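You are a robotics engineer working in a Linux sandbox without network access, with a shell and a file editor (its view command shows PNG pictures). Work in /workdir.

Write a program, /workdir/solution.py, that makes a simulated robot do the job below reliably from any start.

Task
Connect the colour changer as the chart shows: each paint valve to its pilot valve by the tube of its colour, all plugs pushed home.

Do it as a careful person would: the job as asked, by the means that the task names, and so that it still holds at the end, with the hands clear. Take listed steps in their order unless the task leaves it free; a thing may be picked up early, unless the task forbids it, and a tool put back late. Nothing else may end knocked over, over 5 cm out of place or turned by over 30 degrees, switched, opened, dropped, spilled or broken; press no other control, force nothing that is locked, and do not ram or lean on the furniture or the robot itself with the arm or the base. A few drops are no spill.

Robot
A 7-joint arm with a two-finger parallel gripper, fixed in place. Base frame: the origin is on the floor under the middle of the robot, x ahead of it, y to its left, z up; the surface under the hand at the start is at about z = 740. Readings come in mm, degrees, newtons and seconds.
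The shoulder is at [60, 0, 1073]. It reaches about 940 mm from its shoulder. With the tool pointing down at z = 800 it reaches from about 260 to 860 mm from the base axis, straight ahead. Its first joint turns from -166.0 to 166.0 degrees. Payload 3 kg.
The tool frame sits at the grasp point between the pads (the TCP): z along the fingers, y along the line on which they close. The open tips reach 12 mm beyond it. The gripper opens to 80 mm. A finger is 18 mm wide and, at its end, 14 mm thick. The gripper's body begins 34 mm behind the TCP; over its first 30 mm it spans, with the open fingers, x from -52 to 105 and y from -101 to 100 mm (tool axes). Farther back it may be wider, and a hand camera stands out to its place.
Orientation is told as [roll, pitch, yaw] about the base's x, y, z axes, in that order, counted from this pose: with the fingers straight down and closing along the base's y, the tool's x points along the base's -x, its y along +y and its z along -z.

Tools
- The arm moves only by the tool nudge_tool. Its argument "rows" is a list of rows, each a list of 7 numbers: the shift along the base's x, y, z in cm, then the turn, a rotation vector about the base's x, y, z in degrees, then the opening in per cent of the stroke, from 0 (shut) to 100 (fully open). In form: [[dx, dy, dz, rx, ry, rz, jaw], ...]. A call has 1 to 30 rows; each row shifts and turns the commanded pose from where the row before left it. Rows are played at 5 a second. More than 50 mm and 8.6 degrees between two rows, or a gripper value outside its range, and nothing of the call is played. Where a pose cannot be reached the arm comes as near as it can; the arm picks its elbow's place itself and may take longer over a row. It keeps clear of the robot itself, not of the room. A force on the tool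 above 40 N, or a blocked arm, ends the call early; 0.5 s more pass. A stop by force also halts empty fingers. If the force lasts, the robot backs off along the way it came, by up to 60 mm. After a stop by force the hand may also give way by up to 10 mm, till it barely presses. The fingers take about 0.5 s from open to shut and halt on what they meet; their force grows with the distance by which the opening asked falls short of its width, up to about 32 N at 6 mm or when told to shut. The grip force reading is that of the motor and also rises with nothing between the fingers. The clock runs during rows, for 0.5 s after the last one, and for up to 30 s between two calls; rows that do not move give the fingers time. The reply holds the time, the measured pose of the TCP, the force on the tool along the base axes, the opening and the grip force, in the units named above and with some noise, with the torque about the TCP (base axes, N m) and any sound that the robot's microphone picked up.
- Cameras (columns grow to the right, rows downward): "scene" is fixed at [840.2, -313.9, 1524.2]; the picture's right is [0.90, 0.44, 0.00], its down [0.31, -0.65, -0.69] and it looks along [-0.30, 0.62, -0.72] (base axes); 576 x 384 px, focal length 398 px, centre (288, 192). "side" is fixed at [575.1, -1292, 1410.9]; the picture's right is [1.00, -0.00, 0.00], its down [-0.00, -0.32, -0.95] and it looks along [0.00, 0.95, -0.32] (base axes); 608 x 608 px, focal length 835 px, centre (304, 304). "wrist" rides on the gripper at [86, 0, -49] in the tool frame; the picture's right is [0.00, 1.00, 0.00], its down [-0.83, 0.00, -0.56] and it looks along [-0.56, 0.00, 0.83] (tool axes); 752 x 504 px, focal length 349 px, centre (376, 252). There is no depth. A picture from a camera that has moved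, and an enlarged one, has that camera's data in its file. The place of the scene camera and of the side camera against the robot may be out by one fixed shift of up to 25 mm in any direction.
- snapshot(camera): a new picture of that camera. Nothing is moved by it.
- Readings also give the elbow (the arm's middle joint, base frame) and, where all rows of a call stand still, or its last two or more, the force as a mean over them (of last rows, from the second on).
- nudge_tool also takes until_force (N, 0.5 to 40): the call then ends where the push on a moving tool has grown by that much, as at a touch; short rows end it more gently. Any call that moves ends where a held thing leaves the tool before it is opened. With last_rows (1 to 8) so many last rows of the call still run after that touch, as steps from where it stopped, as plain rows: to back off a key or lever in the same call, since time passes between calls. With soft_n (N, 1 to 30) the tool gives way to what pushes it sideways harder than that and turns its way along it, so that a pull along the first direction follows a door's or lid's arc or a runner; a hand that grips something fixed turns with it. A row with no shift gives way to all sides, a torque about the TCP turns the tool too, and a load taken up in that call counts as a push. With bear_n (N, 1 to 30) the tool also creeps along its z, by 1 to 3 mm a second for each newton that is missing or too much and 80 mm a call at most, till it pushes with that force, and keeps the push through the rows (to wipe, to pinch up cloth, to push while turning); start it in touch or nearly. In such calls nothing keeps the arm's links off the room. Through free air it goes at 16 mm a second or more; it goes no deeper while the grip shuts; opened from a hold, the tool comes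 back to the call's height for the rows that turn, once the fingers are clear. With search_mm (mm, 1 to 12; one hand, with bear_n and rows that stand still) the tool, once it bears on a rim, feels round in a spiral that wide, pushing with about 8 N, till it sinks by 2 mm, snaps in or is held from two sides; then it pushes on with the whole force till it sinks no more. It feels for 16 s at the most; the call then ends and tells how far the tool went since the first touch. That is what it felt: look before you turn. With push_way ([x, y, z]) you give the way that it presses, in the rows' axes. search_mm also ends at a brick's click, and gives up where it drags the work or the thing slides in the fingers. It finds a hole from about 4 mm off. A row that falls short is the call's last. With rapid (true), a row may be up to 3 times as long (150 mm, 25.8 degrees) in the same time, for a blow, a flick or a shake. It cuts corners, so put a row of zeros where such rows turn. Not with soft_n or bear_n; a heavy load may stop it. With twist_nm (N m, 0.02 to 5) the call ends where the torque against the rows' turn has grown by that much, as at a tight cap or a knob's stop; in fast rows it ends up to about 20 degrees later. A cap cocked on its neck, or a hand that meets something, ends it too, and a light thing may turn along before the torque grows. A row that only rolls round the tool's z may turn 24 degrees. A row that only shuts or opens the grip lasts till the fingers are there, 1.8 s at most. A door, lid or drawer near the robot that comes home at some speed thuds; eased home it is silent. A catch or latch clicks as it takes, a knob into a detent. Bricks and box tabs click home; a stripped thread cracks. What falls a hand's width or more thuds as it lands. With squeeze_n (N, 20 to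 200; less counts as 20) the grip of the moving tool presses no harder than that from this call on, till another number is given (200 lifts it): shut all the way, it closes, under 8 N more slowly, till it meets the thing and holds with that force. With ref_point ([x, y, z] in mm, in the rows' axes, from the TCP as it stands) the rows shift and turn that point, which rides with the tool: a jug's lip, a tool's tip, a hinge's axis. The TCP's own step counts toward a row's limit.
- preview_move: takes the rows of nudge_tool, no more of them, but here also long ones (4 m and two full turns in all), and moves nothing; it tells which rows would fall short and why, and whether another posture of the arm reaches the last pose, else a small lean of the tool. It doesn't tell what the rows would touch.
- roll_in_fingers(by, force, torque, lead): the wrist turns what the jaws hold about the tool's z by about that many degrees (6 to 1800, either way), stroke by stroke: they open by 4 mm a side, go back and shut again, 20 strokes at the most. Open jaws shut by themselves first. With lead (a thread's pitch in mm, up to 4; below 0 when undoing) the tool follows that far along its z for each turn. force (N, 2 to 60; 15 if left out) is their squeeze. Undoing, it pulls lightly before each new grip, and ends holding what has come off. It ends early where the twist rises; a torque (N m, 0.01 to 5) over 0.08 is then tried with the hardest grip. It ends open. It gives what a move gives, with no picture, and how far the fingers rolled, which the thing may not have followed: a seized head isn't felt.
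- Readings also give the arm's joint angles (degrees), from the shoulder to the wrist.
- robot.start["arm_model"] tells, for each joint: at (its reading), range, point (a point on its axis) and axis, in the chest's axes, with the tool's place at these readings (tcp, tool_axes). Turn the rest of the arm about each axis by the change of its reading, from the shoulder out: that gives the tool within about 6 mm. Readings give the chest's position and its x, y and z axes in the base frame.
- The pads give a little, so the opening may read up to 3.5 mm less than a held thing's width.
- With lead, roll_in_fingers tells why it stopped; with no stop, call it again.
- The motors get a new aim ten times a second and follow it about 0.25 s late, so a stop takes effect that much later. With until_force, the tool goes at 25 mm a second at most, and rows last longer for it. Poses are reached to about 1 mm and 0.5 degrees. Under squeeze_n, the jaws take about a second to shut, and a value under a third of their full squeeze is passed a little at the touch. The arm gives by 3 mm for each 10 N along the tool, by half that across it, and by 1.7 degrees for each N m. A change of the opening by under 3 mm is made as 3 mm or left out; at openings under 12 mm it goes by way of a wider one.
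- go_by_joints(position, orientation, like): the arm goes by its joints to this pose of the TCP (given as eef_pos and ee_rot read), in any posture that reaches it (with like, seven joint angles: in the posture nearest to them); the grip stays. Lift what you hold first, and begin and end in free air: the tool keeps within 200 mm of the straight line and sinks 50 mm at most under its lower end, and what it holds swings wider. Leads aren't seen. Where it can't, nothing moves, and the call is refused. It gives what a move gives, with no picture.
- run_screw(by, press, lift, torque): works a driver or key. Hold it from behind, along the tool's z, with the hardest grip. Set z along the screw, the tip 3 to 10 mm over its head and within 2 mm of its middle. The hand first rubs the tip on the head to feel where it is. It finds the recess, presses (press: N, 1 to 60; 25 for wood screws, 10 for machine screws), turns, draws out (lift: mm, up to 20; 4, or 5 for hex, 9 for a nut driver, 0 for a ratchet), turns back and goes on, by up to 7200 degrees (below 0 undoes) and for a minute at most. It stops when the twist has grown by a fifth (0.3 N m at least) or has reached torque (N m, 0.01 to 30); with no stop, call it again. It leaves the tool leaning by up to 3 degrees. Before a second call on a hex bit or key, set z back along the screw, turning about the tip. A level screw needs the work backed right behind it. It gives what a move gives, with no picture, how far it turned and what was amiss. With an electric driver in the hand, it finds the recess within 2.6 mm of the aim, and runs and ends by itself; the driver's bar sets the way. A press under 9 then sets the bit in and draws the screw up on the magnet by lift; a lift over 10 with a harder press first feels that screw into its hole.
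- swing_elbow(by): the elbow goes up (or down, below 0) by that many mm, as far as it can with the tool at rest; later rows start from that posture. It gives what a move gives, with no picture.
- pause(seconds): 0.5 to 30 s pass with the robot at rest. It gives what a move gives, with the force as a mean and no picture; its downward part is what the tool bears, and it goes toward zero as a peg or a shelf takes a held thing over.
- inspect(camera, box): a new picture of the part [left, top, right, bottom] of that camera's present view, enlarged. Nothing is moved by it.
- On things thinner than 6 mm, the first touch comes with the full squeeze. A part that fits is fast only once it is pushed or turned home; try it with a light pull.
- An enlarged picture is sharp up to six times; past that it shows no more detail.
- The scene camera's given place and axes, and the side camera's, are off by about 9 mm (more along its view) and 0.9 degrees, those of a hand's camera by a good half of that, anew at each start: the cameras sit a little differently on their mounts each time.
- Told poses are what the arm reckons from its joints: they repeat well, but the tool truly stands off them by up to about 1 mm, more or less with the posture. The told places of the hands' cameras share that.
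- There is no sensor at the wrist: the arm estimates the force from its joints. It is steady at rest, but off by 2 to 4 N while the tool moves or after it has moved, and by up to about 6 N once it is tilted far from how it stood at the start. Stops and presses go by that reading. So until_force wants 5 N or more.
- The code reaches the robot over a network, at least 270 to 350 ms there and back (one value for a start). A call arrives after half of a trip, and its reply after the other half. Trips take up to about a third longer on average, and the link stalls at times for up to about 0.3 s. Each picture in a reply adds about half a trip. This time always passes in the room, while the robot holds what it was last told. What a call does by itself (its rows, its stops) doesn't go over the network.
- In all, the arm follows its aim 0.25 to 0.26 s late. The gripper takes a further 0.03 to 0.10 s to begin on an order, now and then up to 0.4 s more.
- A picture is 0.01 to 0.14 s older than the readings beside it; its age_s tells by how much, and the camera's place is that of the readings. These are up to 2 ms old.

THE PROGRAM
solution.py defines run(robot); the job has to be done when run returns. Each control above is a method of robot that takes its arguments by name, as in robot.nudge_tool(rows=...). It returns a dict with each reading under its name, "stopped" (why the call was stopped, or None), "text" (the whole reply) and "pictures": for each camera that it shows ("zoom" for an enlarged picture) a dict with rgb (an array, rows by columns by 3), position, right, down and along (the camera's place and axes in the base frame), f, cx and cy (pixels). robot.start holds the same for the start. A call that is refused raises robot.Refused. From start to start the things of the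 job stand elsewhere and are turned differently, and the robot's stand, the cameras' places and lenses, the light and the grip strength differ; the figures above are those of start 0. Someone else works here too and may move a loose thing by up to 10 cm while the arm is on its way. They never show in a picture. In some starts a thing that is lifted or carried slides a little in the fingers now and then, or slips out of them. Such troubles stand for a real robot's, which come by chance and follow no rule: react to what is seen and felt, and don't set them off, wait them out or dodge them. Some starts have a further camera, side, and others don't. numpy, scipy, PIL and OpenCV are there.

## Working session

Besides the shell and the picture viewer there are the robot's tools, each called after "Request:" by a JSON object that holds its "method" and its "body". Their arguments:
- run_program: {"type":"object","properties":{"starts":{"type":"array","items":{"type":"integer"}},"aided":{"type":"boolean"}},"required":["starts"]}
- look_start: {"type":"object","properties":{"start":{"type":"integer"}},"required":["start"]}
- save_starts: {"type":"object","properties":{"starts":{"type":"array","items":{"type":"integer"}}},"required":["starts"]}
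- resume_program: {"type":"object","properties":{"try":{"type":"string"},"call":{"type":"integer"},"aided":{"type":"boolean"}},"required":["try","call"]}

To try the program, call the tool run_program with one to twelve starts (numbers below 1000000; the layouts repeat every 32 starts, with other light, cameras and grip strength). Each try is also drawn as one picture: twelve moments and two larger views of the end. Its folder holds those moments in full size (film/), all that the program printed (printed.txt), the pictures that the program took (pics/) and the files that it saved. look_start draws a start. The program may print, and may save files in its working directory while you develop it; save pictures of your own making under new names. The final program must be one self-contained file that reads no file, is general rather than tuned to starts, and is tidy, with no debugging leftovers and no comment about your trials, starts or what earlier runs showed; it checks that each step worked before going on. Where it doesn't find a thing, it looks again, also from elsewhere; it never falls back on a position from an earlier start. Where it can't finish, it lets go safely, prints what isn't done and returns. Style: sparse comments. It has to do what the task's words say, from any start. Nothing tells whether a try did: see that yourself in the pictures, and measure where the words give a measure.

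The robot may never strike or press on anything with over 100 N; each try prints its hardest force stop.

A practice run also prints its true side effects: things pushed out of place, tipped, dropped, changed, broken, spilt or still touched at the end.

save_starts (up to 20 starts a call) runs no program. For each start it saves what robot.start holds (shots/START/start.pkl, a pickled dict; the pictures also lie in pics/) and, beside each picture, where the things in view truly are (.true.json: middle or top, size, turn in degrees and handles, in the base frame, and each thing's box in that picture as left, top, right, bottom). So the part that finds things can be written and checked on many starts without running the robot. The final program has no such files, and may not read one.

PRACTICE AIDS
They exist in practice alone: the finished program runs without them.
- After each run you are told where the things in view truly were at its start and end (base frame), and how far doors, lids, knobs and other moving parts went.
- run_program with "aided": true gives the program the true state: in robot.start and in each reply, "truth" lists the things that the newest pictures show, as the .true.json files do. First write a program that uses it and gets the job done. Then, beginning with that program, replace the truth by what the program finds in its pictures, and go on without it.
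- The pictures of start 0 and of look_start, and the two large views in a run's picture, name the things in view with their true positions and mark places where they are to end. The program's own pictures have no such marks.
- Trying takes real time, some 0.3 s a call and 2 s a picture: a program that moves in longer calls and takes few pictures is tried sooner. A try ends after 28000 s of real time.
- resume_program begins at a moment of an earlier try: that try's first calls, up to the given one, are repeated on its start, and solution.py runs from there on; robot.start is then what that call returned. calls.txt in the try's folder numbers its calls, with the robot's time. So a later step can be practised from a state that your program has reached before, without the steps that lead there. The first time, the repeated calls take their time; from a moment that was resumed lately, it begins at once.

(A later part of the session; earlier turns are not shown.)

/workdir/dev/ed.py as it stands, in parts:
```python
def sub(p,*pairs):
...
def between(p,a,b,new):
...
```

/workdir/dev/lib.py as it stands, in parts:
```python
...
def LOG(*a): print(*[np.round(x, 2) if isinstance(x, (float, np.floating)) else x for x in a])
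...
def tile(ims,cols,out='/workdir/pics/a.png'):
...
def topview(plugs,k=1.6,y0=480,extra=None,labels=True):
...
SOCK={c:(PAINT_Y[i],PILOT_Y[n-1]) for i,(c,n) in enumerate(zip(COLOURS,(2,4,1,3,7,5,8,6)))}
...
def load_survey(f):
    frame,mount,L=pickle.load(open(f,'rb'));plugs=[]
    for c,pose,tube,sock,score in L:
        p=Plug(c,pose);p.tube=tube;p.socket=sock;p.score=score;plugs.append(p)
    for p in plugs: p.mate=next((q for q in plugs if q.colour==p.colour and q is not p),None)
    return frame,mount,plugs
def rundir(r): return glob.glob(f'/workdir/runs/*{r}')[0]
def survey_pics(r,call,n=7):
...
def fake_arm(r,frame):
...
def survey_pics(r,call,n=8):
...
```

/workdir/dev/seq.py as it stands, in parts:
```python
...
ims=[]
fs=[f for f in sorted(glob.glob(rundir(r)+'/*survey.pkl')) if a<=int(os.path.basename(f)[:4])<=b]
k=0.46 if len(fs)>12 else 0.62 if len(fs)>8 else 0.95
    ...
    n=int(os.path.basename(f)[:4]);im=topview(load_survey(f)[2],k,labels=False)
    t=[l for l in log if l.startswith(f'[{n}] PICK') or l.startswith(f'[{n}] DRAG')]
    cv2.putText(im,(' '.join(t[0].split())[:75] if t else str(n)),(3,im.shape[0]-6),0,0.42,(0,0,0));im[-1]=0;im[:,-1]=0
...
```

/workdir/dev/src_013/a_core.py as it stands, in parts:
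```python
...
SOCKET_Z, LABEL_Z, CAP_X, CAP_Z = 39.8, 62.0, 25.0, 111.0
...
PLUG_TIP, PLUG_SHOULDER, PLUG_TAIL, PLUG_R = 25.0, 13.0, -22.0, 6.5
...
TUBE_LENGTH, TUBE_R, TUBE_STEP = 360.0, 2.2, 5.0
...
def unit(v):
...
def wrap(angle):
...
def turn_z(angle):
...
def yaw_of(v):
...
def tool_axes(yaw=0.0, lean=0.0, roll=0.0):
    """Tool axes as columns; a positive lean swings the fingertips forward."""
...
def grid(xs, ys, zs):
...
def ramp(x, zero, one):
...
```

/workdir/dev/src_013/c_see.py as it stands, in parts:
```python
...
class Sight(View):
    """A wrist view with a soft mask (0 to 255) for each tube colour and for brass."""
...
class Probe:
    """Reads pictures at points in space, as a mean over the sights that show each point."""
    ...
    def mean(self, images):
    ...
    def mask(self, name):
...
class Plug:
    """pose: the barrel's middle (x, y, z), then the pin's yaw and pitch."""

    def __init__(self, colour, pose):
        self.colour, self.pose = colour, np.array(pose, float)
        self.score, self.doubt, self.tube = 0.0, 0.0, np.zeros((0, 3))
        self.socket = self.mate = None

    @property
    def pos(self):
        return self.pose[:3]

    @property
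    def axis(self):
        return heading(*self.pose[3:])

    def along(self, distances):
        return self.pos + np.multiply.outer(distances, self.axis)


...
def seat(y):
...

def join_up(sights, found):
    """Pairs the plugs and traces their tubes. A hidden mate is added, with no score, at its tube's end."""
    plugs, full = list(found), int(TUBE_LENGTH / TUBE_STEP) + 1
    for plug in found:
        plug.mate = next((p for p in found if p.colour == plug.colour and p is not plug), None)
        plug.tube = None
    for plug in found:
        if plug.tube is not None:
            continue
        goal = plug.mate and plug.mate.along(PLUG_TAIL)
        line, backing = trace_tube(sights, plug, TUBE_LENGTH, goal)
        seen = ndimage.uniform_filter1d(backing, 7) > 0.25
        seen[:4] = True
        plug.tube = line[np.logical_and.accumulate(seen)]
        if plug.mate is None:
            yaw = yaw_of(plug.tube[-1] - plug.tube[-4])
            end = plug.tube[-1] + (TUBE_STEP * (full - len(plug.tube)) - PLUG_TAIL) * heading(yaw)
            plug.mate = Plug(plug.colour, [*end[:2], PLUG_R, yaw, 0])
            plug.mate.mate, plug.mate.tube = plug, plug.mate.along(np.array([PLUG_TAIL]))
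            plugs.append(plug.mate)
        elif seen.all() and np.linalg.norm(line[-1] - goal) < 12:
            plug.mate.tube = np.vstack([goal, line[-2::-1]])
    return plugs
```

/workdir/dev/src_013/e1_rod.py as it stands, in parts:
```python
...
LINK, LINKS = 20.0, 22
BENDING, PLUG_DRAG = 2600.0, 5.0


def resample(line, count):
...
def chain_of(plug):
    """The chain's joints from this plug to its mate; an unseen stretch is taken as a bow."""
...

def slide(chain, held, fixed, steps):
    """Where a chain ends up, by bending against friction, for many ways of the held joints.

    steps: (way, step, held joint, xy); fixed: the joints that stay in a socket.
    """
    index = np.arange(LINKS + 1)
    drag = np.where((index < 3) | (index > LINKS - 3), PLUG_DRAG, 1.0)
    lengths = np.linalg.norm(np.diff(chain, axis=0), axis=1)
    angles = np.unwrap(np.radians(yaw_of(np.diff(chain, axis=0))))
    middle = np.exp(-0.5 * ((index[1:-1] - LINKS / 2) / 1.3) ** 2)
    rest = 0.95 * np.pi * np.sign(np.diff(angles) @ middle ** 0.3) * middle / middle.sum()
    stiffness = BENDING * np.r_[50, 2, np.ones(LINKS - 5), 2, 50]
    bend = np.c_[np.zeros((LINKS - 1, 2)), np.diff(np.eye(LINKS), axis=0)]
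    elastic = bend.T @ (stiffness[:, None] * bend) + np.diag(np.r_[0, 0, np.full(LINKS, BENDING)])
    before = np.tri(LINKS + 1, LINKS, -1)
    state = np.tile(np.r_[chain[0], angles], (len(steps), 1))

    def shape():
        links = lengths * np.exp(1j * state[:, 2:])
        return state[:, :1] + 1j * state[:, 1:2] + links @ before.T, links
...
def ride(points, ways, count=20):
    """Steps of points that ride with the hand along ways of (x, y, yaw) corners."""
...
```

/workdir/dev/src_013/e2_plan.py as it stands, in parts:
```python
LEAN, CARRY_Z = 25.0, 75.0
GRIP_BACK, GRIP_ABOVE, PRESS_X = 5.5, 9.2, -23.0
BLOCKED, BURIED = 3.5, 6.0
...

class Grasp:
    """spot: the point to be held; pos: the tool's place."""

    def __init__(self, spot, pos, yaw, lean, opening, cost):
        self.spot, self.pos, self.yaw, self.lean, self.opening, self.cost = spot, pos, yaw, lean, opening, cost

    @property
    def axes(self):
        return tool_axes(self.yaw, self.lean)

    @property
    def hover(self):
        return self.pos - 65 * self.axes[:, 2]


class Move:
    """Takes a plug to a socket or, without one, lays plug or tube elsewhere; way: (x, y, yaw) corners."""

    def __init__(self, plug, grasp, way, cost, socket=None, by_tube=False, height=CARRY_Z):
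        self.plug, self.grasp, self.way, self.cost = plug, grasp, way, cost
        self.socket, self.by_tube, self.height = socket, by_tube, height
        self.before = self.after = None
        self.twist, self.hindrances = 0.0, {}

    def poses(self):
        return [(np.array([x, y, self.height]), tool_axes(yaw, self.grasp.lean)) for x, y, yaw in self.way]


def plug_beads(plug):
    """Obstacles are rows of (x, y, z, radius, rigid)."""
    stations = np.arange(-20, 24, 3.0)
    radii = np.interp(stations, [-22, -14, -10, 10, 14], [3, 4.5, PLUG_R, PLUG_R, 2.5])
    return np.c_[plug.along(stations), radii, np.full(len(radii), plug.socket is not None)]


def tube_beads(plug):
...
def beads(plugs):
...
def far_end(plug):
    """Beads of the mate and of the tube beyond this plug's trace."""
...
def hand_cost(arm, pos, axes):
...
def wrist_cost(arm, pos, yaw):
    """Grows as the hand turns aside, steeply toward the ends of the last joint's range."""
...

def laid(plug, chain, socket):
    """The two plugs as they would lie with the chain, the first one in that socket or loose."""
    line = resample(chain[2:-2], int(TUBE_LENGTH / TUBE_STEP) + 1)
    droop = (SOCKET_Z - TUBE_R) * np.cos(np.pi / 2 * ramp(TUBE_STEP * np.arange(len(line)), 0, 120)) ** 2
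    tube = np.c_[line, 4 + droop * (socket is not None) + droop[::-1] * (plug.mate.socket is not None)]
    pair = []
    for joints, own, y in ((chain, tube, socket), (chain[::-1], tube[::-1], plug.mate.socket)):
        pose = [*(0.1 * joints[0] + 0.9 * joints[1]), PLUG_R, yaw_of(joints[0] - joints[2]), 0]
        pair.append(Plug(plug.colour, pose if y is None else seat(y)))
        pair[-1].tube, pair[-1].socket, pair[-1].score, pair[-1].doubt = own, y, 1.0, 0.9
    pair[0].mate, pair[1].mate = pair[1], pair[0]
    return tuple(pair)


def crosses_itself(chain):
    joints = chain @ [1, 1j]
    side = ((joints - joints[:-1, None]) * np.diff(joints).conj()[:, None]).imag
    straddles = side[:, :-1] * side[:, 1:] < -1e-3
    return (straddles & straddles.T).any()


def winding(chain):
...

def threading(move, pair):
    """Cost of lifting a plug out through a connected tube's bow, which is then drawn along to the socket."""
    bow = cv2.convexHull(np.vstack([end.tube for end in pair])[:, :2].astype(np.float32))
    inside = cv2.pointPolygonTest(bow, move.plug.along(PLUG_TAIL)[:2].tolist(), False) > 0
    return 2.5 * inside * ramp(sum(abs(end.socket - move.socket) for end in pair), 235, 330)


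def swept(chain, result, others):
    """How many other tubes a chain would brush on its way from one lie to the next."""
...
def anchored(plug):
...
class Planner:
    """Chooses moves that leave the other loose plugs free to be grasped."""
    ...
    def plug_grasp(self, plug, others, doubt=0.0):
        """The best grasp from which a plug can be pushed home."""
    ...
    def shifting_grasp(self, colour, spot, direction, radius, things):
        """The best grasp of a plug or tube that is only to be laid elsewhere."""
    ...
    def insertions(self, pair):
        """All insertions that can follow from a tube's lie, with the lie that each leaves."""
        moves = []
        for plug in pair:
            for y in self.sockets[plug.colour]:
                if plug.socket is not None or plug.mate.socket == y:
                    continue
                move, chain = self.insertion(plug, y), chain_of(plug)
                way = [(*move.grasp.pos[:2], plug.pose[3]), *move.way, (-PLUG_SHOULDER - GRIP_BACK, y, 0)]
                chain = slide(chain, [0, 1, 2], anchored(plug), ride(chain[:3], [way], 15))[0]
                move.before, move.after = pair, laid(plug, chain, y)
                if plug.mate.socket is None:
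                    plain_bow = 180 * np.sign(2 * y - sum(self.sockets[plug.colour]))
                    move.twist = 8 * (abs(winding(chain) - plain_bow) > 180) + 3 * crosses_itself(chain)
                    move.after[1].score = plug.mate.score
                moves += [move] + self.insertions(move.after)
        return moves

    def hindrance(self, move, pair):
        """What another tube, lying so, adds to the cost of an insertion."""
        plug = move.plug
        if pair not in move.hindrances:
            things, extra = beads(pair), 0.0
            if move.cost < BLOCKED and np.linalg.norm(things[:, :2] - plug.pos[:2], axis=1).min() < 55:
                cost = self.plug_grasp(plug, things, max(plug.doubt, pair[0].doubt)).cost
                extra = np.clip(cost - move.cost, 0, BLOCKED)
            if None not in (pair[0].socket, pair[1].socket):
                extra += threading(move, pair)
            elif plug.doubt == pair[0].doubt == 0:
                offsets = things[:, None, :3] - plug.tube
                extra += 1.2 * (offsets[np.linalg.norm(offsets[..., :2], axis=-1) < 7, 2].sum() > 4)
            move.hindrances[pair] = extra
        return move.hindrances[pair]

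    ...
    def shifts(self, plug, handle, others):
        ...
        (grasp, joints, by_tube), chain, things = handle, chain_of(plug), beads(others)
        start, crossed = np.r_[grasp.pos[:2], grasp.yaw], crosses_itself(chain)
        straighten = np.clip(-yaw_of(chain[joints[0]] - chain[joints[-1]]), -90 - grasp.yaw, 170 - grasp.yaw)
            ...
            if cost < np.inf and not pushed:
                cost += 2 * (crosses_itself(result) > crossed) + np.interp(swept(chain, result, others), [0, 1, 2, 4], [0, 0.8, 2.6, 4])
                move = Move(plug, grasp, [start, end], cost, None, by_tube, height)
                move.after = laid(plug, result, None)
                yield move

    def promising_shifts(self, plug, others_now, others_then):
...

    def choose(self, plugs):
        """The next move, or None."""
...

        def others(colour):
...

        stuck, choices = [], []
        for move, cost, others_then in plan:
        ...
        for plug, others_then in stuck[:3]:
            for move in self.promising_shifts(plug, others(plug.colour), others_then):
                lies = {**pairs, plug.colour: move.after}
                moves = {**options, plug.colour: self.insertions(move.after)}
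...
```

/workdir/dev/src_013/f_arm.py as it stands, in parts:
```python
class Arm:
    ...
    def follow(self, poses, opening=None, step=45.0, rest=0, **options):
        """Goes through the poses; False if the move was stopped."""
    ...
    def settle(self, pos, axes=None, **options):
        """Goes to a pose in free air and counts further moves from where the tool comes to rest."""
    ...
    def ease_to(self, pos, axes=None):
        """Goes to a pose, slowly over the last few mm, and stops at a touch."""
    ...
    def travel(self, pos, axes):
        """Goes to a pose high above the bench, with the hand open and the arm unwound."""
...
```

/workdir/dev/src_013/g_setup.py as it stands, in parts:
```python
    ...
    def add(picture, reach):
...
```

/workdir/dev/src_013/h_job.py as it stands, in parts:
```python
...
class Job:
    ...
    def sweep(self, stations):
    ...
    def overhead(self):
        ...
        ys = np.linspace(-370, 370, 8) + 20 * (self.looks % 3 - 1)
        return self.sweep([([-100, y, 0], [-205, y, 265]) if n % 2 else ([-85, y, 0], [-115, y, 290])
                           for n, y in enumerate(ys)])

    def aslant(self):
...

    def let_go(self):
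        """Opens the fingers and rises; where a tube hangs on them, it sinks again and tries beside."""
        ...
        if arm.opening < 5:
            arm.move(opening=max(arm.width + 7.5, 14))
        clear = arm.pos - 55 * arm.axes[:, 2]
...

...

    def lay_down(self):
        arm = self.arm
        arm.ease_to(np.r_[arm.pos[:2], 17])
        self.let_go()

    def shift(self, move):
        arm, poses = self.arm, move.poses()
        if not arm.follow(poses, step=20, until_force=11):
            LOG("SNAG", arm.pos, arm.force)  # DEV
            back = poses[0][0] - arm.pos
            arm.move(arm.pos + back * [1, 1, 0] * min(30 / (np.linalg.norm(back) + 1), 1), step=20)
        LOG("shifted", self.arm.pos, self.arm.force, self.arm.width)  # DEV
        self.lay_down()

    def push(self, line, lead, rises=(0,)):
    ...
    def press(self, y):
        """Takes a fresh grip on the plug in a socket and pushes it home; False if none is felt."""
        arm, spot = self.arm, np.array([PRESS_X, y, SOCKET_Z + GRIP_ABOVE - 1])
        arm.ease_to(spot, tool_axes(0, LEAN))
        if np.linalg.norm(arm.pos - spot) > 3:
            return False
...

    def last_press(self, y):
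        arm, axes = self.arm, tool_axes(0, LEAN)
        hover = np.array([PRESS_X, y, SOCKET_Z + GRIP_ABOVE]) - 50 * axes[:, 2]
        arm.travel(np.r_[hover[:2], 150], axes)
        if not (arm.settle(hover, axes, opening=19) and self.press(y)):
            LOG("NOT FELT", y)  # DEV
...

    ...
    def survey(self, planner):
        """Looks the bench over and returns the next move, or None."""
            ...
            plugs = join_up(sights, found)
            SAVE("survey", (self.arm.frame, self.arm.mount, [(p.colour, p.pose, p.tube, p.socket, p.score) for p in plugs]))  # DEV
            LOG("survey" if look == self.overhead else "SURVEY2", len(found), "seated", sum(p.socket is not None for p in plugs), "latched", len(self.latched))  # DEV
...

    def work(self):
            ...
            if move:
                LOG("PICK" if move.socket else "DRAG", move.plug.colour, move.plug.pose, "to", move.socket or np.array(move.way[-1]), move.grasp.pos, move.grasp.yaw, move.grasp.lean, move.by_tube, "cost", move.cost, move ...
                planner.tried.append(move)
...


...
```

View /workdir/pics/a.png

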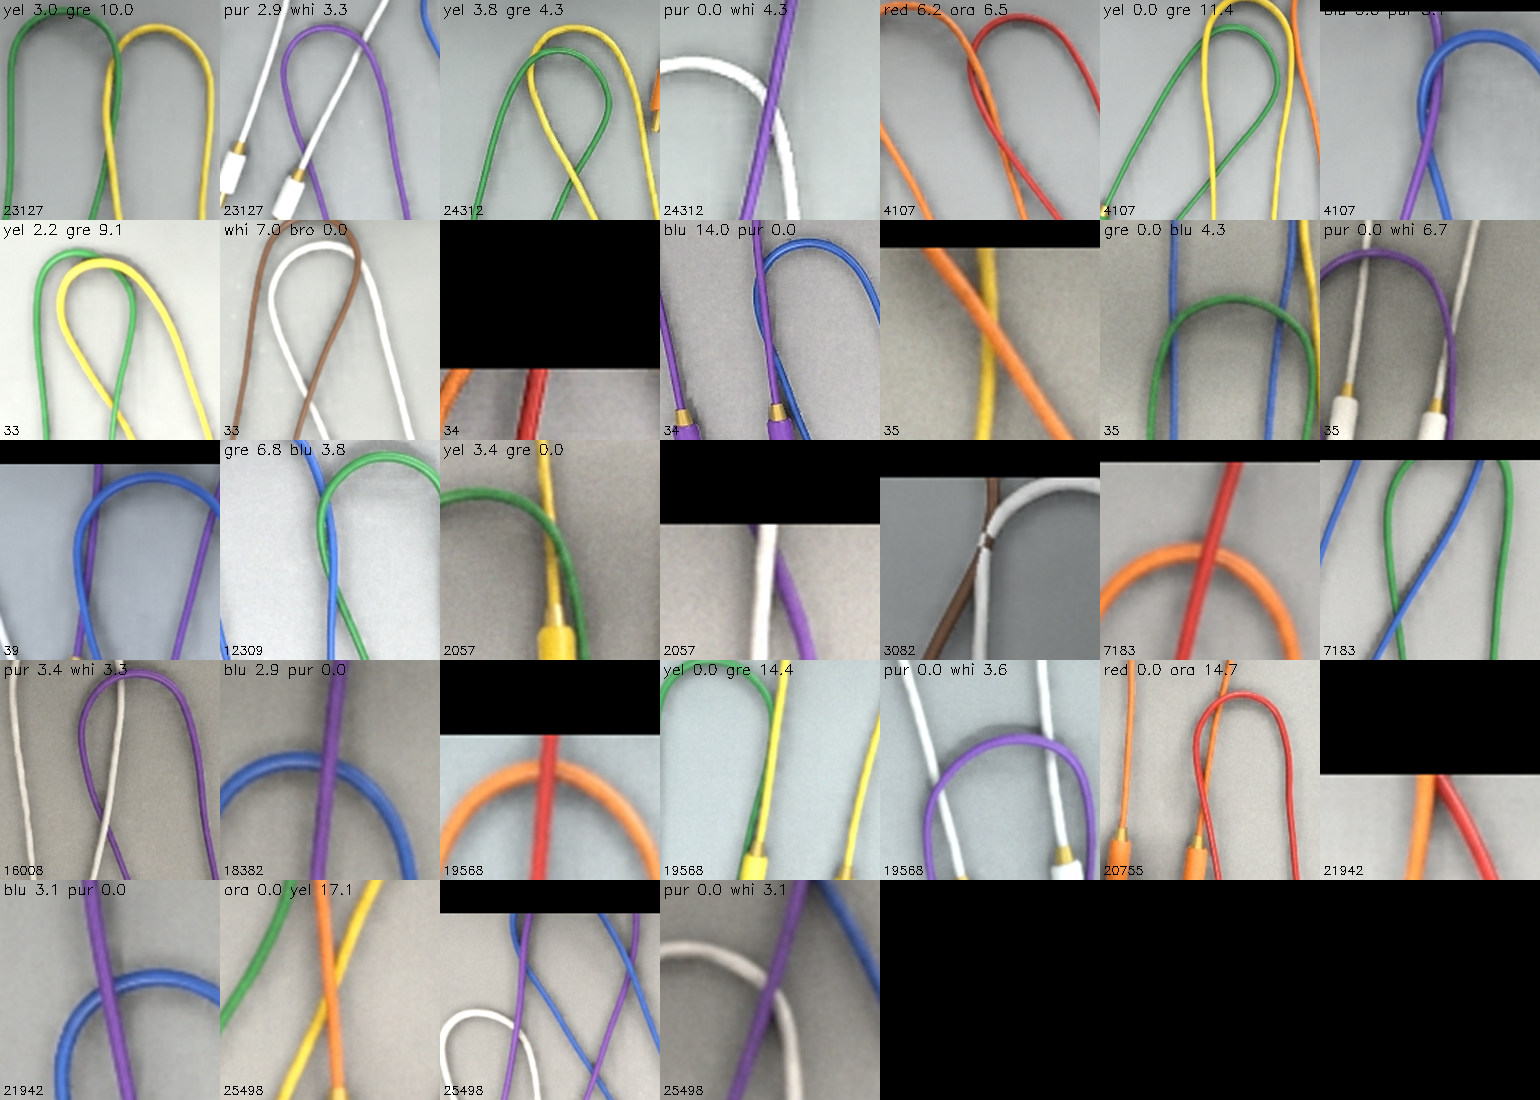

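```bash
cd /workdir/dev && cat > /tmp/e.py <<'EOF'
import sys; sys.path.insert(0,'/workdir/dev')
from ed import *
sub('c_see.py',('''        self.socket = self.mate = None
''','''        self.socket = self.mate = None
        self.under = set()
'''),
('''    """pose: the barrel's middle (x, y, z), then the pin's yaw and pitch."""''',
 '''    """pose: the barrel's middle (x, y, z), then the pin's yaw and pitch; under: the colours across its tube."""'''),
('''def join_up(sights, found):''','''def lying_across(sights, plug, plugs):
    """The colours that hide this plug's tube where they cross it."""
    line = resample(plug.tube, 5 * len(plug.tube))
    for other in plugs:
        near = line[cdist(line[:, :2], other.tube[:, :2]).min(1) < 8]
        if other.colour != plug.colour and len(near):
            probe = Probe(sights, near)
            hidden = np.minimum(probe.mask(other.colour), 1 - probe.mask(plug.colour))
            if (hidden - 0.15).clip(0).sum() > 1:
                yield other.colour


def join_up(sights, found):'''),
('''            plug.mate.tube = np.vstack([goal, line[-2::-1]])
''','''            plug.mate.tube = np.vstack([goal, line[-2::-1]])
    for plug in plugs:
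        plug.under = plug.mate.under = plug.under.union(lying_across(sights, plug, plugs))
'''))
sub('e1_rod.py',('''def slide(chain, held, fixed, steps):''','''def bends(chain):
    return wrap(np.diff(yaw_of(np.diff(chain, axis=0))))


def handedness(chain):
    """1 if the bow that is set into the tube's middle turns left, else -1."""
    return 1 if bends(chain) @ BOW ** 0.3 > 0 else -1


def coiled(chain):
    """Whether a chain crosses itself or is bent much more than its bow needs."""
    joints = chain @ [1, 1j]
    side = ((joints - joints[:-1, None]) * np.diff(joints).conj()[:, None]).imag
    straddles = side[:, :-1] * side[:, 1:] < -1e-3
    return (straddles & straddles.T).any() or abs(bends(chain[::2])).sum() > 380


def plain_bow(spread, uneven):
    """A chain at rest with its apex at the origin, its plugs toward x and the first one at y = spread."""
    arc = LINK * (LINKS / 2 - np.arange(LINKS + 1)) + uneven
    turn = np.clip(arc / spread, -np.pi / 2, np.pi / 2)
    return np.c_[abs(arc) + abs(spread) * (1 - np.cos(turn) - abs(turn)), spread * np.sin(turn)]


def slide(chain, held, fixed, steps):'''),
('''    middle = np.exp(-0.5 * ((index[1:-1] - LINKS / 2) / 1.3) ** 2)
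    rest = 0.95 * np.pi * np.sign(np.diff(angles) @ middle ** 0.3) * middle / middle.sum()
''','''    rest = 0.95 * np.pi * handedness(chain) * BOW / BOW.sum()
'''),
('''BENDING, PLUG_DRAG = 2600.0, 5.0
''','''BENDING, PLUG_DRAG = 2600.0, 5.0
BOW = np.exp(-0.5 * ((np.arange(1, LINKS) - LINKS / 2) / 1.3) ** 2)
'''))
between('e2_plan.py','def crosses_itself','def threading','')
sub('e2_plan.py',
('''

class Grasp:''','''
# The hand's way in laying out a hanging tube that is held by its bow or by a plug: (ahead, aside, z)
LAY_BY_BOW = np.array([(230, 0, 340), (230, 0, 225), (150, 0, 180), (75, 0, 120), (25, 0, 55), (0, 0, 30)])
LAY_BY_PLUG = np.array([(230, -50, 450), (230, -50, 405), (100, -50, 310), (-20, -50, 210), (-20, 50, 160),
                        (90, 55, 90), (180, 55, 30)])


class Grasp:'''),
('''    """Takes a plug to a socket or, without one, lays plug or tube elsewhere; way: (x, y, yaw) corners."""

    def __init__(self, plug, grasp, way, cost, socket=None, by_tube=False, height=CARRY_Z):
        self.plug, self.grasp, self.way, self.cost = plug, grasp, way, cost
        self.socket, self.by_tube, self.height = socket, by_tube, height
''','''    """Takes a plug to a socket or, without one, lays plug or tube elsewhere; way: (x, y, yaw) corners."""

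    def __init__(self, plug, grasp, way, cost, socket=None, by_tube=False, heights=CARRY_Z):
        self.plug, self.grasp, self.way, self.cost = plug, grasp, np.array(way), cost
        self.socket, self.by_tube = socket, by_tube
        self.places = np.c_[self.way[:, :2], np.broadcast_to(heights, len(way))]
'''),
('''        return [(np.array([x, y, self.height]), tool_axes(yaw, self.grasp.lean)) for x, y, yaw in self.way]
''','''        return list(zip(self.places, tool_axes(self.way[:, 2], self.grasp.lean)))
'''),
('''def laid(plug, chain, socket):''','''def laid(plug, chain, socket=None, on_top=False):'''),
('''        pair[-1].tube, pair[-1].socket, pair[-1].score, pair[-1].doubt = own, y, 1.0, 0.9
''','''        pair[-1].tube, pair[-1].socket, pair[-1].score, pair[-1].doubt = own, y, 1.0, 0.9
        pair[-1].under = set() if on_top else plug.under
'''),
('''                    plain_bow = 180 * np.sign(2 * y - sum(self.sockets[plug.colour]))
                    move.twist = 8 * (abs(winding(chain) - plain_bow) > 180) + 3 * crosses_itself(chain)
''','''                    half_turn = 180 * np.sign(2 * y - sum(self.sockets[plug.colour]))
                    move.twist = 8 * (abs(bends(chain).sum() - half_turn) > 180) + 4 * coiled(chain)
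'''),
('''            elif plug.doubt == pair[0].doubt == 0:
                offsets = things[:, None, :3] - plug.tube
                extra += 1.2 * (offsets[np.linalg.norm(offsets[..., :2], axis=-1) < 7, 2].sum() > 4)
''','''            if pair[0].colour in plug.under and plug.mate.socket is None:
                interlaced = plug.colour in pair[0].under
                extra += BLOCKED if interlaced else 1.5 * (pair[0].socket is pair[1].socket is None)
'''),
('''grasp.yaw], crosses_itself(chain)''','''grasp.yaw], coiled(chain)'''),
('''        start, crossed = ''','''        start, was_coiled = '''),
('''                cost += 2 * (crosses_itself(result) > crossed) + np.interp(swept(chain, result, others), [0, 1, 2, 4], [0, 0.8, 2.6, 4])
                move = Move(plug, grasp, [start, end], cost, None, by_tube, height)
                move.after = laid(plug, result, None)
''','''                backward = (start - end)[:2] @ unit(chain[joints[0]] - chain[joints[-1]])
                cost += np.interp(swept(chain, result, others), [0, 1, 2, 4], [0, 0.8, 2.6, 4])
                cost += 2 * coiled(result) + was_coiled + bool(plug.under) * 2 * ramp(backward, 0, 120)
                move = Move(plug, grasp, [start, end], cost + (plug.mate.socket is None), None, by_tube, height)
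                move.after = laid(plug, result)
'''),
('''    def choose(self, plugs):''','''    def lifting_handles(self, plug, others):
        """Where to lift a whole tube by: (cost, plug, grasp, held part's direction, arc along the tube or None)."""
        if plug.mate.socket is not None:
            tries = [move.plug.mate.socket for move in self.tried[::-1] if move.plug.colour == plug.colour]
            cost = max(9 - 2 * (tries + [None]).index(None) - 4 * coiled(chain_of(plug)), 0)
            yield cost, plug.mate, seated_grasp(plug.mate.socket), 0, None
            return
        for end in (plug, plug.mate):
            own, rest = tube_beads(end), np.vstack([others, far_end(end)])
            if end.score:
                grasp = self.shifting_grasp(end.colour, end.pos, end.pose[3], PLUG_R, np.vstack([rest, own[6:]]))
                yield grasp.cost + 2.5, end, grasp, end.pose[3], None
            for i in range(24, min(len(own) - 3, 49), 2):
                things = np.vstack([rest, plug_beads(end), own[:i - 7], own[i + 8:]])
                direction, arc = yaw_of(own[i - 1] - own[i + 1]), TUBE_STEP * i
                grasp = self.shifting_grasp(end.colour, own[i, :3], direction, TUBE_R, things)
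                yield grasp.cost + ((arc - TUBE_LENGTH / 2) / 45) ** 2, end, grasp, direction, arc

    def lifts(self, plug, others):
        """Moves that lift a tube clear of all others and lay it out afresh."""
        things = beads(others)
        base, plug, grasp, direction, arc = min(self.lifting_handles(plug, things), key=lambda item: item[0])
        chain, by_tube = chain_of(plug), arc is not None
        side, middle = handedness(chain), np.minimum(chain.mean(0), [-120, np.inf])
        way = (LAY_BY_BOW if by_tube else LAY_BY_PLUG) * [1, side, 1]
        bow = plain_bow(28 * side, arc - TUBE_LENGTH / 2) if by_tube else plain_bow(50 * side, 0)
        rise = [(*grasp.hover[:2], grasp.yaw), (*middle, grasp.yaw), (*middle, grasp.yaw)]
        heights = [grasp.hover[2], 200, way[0, 2], *way[:, 2]]
        for x, y, facing in grid([-280, -240], np.arange(-420, 421, 20), np.arange(-60, 61, 20)).reshape(-1, 3):
            path, result = (points @ turn_z(facing)[:2, :2].T + [x, y] for points in (way[:, :2], bow))
            if abs(path[0, 1]) > 500 or path[0, 0] > (-50 if abs(path[0, 1]) < 370 else 0):
                continue
            yaw = wrap(grasp.yaw + facing + 90 * side * by_tube - direction - 35) + 35
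            move = Move(plug, grasp, rise + [(*place, yaw) for place in path], 0, None, by_tube, heights)
            room = cdist(np.vstack([result, path[0]]), things[:, :2]).min(1)
            move.cost = (2.5 + base + hand_cost(self.arm, move.places, tool_axes(move.way[:, 2], grasp.lean)).max()
                         + wrist_cost(self.arm, move.places[-1], yaw) / 2 + abs(y - np.mean(self.sockets[plug.colour])) / 400
                         + 2 * ramp(room, 25, 8).mean() + 1.5 * ramp(room[[0, 1, -3, -2, -1]].min(), 40, 10))
            if move.cost < 3 * BURIED:
                move.after = laid(plug, result, on_top=True)
                yield move

    def promising_lifts(self, plug, others_now, others_then):
        later, chosen = beads(others_then), []

        def promise(move):
            return move.cost + sum(min(self.plug_grasp(end, later, 1.5).cost, BURIED) for end in move.after)

        for move in sorted(sorted(self.lifts(plug, others_now), key=lambda move: move.cost)[:60], key=promise):
            if all(np.linalg.norm(move.after[0].pos - other.after[0].pos) > 60 for other in chosen):
                chosen.append(move)
        return chosen[:5]

    def choose(self, plugs):'''),
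('''            for move in self.promising_shifts(plug, others(plug.colour), others_then):
''','''            around = others(plug.colour), others_then
            lifts = [] if plug.colour in lifted else self.promising_lifts(plug, *around)
            lifted.add(plug.colour)
            for move in [*self.promising_shifts(plug, *around), *lifts]:
'''),
('''        stuck, choices = [], []''','''        stuck, choices, lifted = [], [], set()'''),
('''def plug_beads(plug):''','''def seated_grasp(y):
    return Grasp(seat(y)[:3], np.array([PRESS_X, y, SOCKET_Z + GRIP_ABOVE - 1]), 0, LEAN, 19, 0)


def plug_beads(plug):'''))
sub('h_job.py',
('''        return self.sweep([([-100, y, 0], [-205, y, 265]) if n % 2 else ([-85, y, 0], [-115, y, 290])
                           for n, y in enumerate(ys)])
''','''        sights = self.sweep([([-100, y, 0], [-205, y, 265]) if n % 2 else ([-85, y, 0], [-115, y, 290])
                             for n, y in enumerate(ys)])
        if any(self.seated.isdisjoint(pair) for pair in self.sockets.values()):
            sights += self.sweep([([-250, y, 0], [-260, y, 290] if n % 2 else [-330, y, 265])
                                  for n, y in enumerate(np.linspace(-340, 340, 5))])
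        return sights
'''),
('''    def let_go(self):''','''    def let_go(self, opening=14):'''),
('''opening=max(arm.width + 7.5, 14))''','''opening=max(arm.width + 7.5, opening))'''),
('''    def lay_down(self):
        arm = self.arm
        arm.ease_to(np.r_[arm.pos[:2], 17])
        self.let_go()
''','''    def lay_down(self, opening=14):
        arm = self.arm
        arm.ease_to(np.r_[arm.pos[:2], 17])
        self.let_go(opening)
'''),
('''        arm, poses = self.arm, move.poses()
        if not arm.follow(poses, step=20, until_force=11):
            LOG("SNAG", arm.pos, arm.force)  # DEV
            back = poses[0][0] - arm.pos
            arm.move(arm.pos + back * [1, 1, 0] * min(30 / (np.linalg.norm(back) + 1), 1), step=20)
        LOG("shifted", self.arm.pos, self.arm.force, self.arm.width)  # DEV
        self.lay_down()
''','''        """Lays the held plug or tube elsewhere; where it snags, it is eased back and put down."""
        arm, lifted = self.arm, np.ptp(move.places[:, 2]) > 0
        if move.plug.socket is not None:
            self.seated.discard(move.plug.socket)
            self.latched.discard(move.plug.socket)
            arm.move(arm.pos - [25, 0, 0], step=4)
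        if not arm.follow(move.poses(), step=20, until_force=11):
            LOG("SNAG", arm.pos, arm.force)  # DEV
            back = move.places[0] - arm.pos
            arm.move(arm.pos + back * (1 if lifted else min(30 / (np.linalg.norm(back) + 1), 1)), step=20)
            lifted = False
        LOG("shifted", self.arm.pos, self.arm.force, self.arm.width)  # DEV
        self.lay_down(40 if lifted else 14)
'''),
('''        arm, spot = self.arm, np.array([PRESS_X, y, SOCKET_Z + GRIP_ABOVE - 1])
        arm.ease_to(spot, tool_axes(0, LEAN))
        if np.linalg.norm(arm.pos - spot) > 3:''','''        arm, grasp = self.arm, seated_grasp(y)
        arm.ease_to(grasp.pos, grasp.axes)
        if np.linalg.norm(arm.pos - grasp.pos) > 3:'''),
('''        arm, axes = self.arm, tool_axes(0, LEAN)
        hover = np.array([PRESS_X, y, SOCKET_Z + GRIP_ABOVE]) - 50 * axes[:, 2]
        arm.travel(np.r_[hover[:2], 150], axes)
        if not (arm.settle(hover, axes, opening=19) and self.press(y)):''','''        arm, grasp = self.arm, seated_grasp(y)
        arm.travel(np.r_[grasp.hover[:2], 150], grasp.axes)
        if not (arm.settle(grasp.hover, grasp.axes, opening=grasp.opening) and self.press(y)):'''),
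('''LOG("PICK" if move.socket else "DRAG",''','''if not move.socket: LOG("predict", *[p.pose for p in move.after])  # DEV
                LOG("PICK" if move.socket else "LIFT" if len(move.way) > 2 else "DRAG",'''),
('''p.socket, p.score) for p in plugs]''','''p.socket, p.score, p.under) for p in plugs]'''))
s=open('/workdir/dev/lib.py').read()
s=s.replace("for c,pose,tube,sock,score in L:","for c,pose,tube,sock,score,*u in L:").replace("p.score=score;plugs","p.score=score;p.under=u[0] if u else set();plugs")
open('/workdir/dev/lib.py','w').write(s)
s=open('/workdir/dev/seq.py').read()
s=s.replace("or l.startswith(f'[{n}] DRAG')","or l.startswith(f'[{n}] DRAG') or l.startswith(f'[{n}] LIFT')")
open('/workdir/dev/seq.py','w').write(s)
EOF
python3 /tmp/e.py && ./build.sh && cat > t8.py <<'EOF'
# planner rollouts on the model
import lib
from lib import *
lib.LOG=lambda *a:0
ims=[]
for r,idx in [(a.split(':')[0],int(a.split(':')[1])) for a in sys.argv[1:]]:
    f=sorted(glob.glob(rundir(r)+'/*survey.pkl'))[idx]
    frame,mount,plugs=load_survey(f);plugs=[p for p in plugs if p.mate]
    if r[:3]<'015':
        S=[Sight(p,frame,mount) for p in survey_pics(r,int(os.path.basename(f)[:4]),18 if r[:3]=='014' else 8)]
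        for p in plugs: p.under=p.mate.under=p.under.union(lying_across(S,p,plugs))
    print({p.colour:p.under for p in plugs if p.under})
    P=Planner(fake_arm(r,frame),SOCK);out=[]
    for n in range(26):
        t=time.time();m=P.choose(plugs)
        if m is None: break
        p=m.plug;ch=chain_of(p);P.tried.append(m)
        if m.socket:
            j=[0,1,2];way=[(*m.grasp.pos[:2],p.pose[3]),*m.way,(-18.5,m.socket,0)]
            new=laid(p,slide(ch,j,anchored(p),ride(ch[j],[way]))[0],m.socket)
        else:
            new=m.after
            def ex(im,Q):
                cv2.arrowedLine(im,Q(m.way[0]),Q(m.way[-1]),(0,0,0),2);cv2.polylines(im,[np.array([Q(q) for q in chain_of(new[0])])],False,(255,0,255),1)
            ims.append(topview(plugs,.45,extra=ex,labels=False));cv2.putText(ims[-1],r,(3,160),0,.4,(0,0,0))
        plugs=[q for q in plugs if q.colour!=p.colour]+list(new)
        out.append(f"{p.colour[:3]}>{m.socket or ('LIFT' if len(m.way)>2 else 'DRAG')}({m.cost:.1f},{time.time()-t:.0f}s)")
    print(r,sum(p.socket is None for p in plugs),' '.join(out))
if ims: tile(ims,4)
EOF
time python3 t8.py 014_start23127:0 014_start24312:0 014_start4107:0 014_start11284:0 013_start24312:12 013_start24312:13 013_start24312:18
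```

```text
1679 solution.py
{'green': {'yellow'}, 'white': {'purple'}, 'yellow': {'green'}, 'purple': {'white'}}
014_start23127 0 yel>LIFT(3.7,18s) whi>LIFT(3.3,17s) gre>17.0(0.0,7s) gre>218.0(0.0,7s) ora>85.0(0.0,6s) ora>184.0(0.2,5s) red>LIFT(2.9,5s) blu>-252.0(0.1,1s) blu>-17.0(0.2,1s) whi>-85.0(0.2,1s) whi>-286.0(0.9,0s) pur>-184.0(0.0,0s) pur>-51.0(0.3,0s) red>119.0(0.1,0s) red>252.0(0.2,0s) yel>51.0(0.2,0s) yel>286.0(0.7,0s) bro>-119.0(0.0,0s) bro>-218.0(0.5,0s)
{'green': {'yellow'}, 'yellow': {'green'}, 'white': {'purple'}}
014_start24312 0 yel>LIFT(5.9,22s) bro>DRAG(4.6,16s) pur>LIFT(4.5,9s) blu>-252.0(0.0,2s) blu>-17.0(0.1,1s) whi>-85.0(0.0,1s) whi>-286.0(0.0,1s) pur>-184.0(0.6,1s) pur>-51.0(0.6,1s) gre>218.0(0.0,1s) gre>17.0(0.1,1s) yel>51.0(0.1,1s) yel>286.0(0.2,0s) ora>85.0(0.0,0s) ora>184.0(0.5,0s) red>119.0(0.0,0s) red>252.0(0.3,0s) bro>-119.0(0.0,0s) bro>-218.0(0.1,0s)
{'red': {'orange'}, 'purple': {'blue'}, 'orange': {'red'}, 'green': {'yellow'}, 'blue': {'purple'}}
014_start4107 0 pur>LIFT(3.8,20s) ora>LIFT(3.5,15s) whi>-286.0(0.0,1s) whi>-85.0(0.0,1s) blu>-252.0(0.3,1s) blu>-17.0(0.1,1s) pur>-51.0(0.8,1s) pur>-184.0(0.5,1s) yel>286.0(0.0,1s) gre>218.0(0.1,0s) gre>17.0(0.1,0s) yel>51.0(0.1,0s) ora>85.0(0.2,0s) ora>184.0(0.9,0s) bro>-119.0(0.1,0s) bro>-218.0(0.3,0s) red>119.0(0.1,0s) red>252.0(0.2,0s)
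{}
014_start11284 0 pur>LIFT(4.6,17s) ora>LIFT(4.4,12s) bro>LIFT(3.8,7s) yel>286.0(0.0,1s) yel>51.0(0.0,1s) gre>218.0(0.0,1s) gre>17.0(0.2,1s) red>119.0(0.0,1s) red>252.0(0.2,1s) ora>85.0(0.1,1s) ora>184.0(0.6,1s) whi>-286.0(0.0,1s) whi>-85.0(0.0,0s) blu>-252.0(0.0,0s) blu>-17.0(0.2,0s) bro>-119.0(0.7,0s) bro>-218.0(0.6,0s) pur>-51.0(0.2,0s) pur>-184.0(0.5,0s)
{'green': {'yellow'}, 'blue': {'white'}, 'white': {'purple', 'blue'}, 'purple': {'blue'}, 'yellow': {'green'}, 'orange': {'yellow'}}
013_start24312 0 yel>LIFT(4.0,4s) yel>51.0(0.1,1s) yel>286.0(0.3,0s) ora>85.0(0.0,0s) ora>184.0(0.2,0s) red>119.0(0.0,0s) red>252.0(0.3,0s) pur>-51.0(0.2,0s) pur>-184.0(0.0,0s) bro>-119.0(0.1,0s) bro>-218.0(0.2,0s)
{'green': {'yellow'}, 'blue': {'white'}, 'white': {'purple', 'blue'}, 'purple': {'blue'}, 'yellow': {'green'}}
013_start24312 0 yel>LIFT(3.5,8s) pur>-51.0(0.2,4s) pur>-184.0(0.0,3s) bro>-119.0(0.1,3s) bro>-218.0(0.2,3s) ora>DRAG(6.8,3s) ora>85.0(0.0,0s) ora>184.0(0.2,0s) yel>51.0(0.0,0s) yel>286.0(0.2,0s) red>119.0(0.0,0s) red>252.0(0.3,0s)
{'yellow': {'green'}, 'green': {'yellow'}, 'blue': {'purple', 'white'}, 'purple': {'blue'}, 'white': {'purple', 'blue'}}
013_start24312 0 yel>LIFT(8.8,2s) bro>-119.0(0.1,0s) bro>-218.0(0.2,0s) ora>85.0(0.2,0s) ora>184.0(0.1,0s) yel>51.0(0.1,0s) yel>286.0(0.1,0s) red>119.0(0.0,0s) red>252.0(0.3,0s)
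real	4m19.481s
user	5m26.232s
sys	0m0.494s
```

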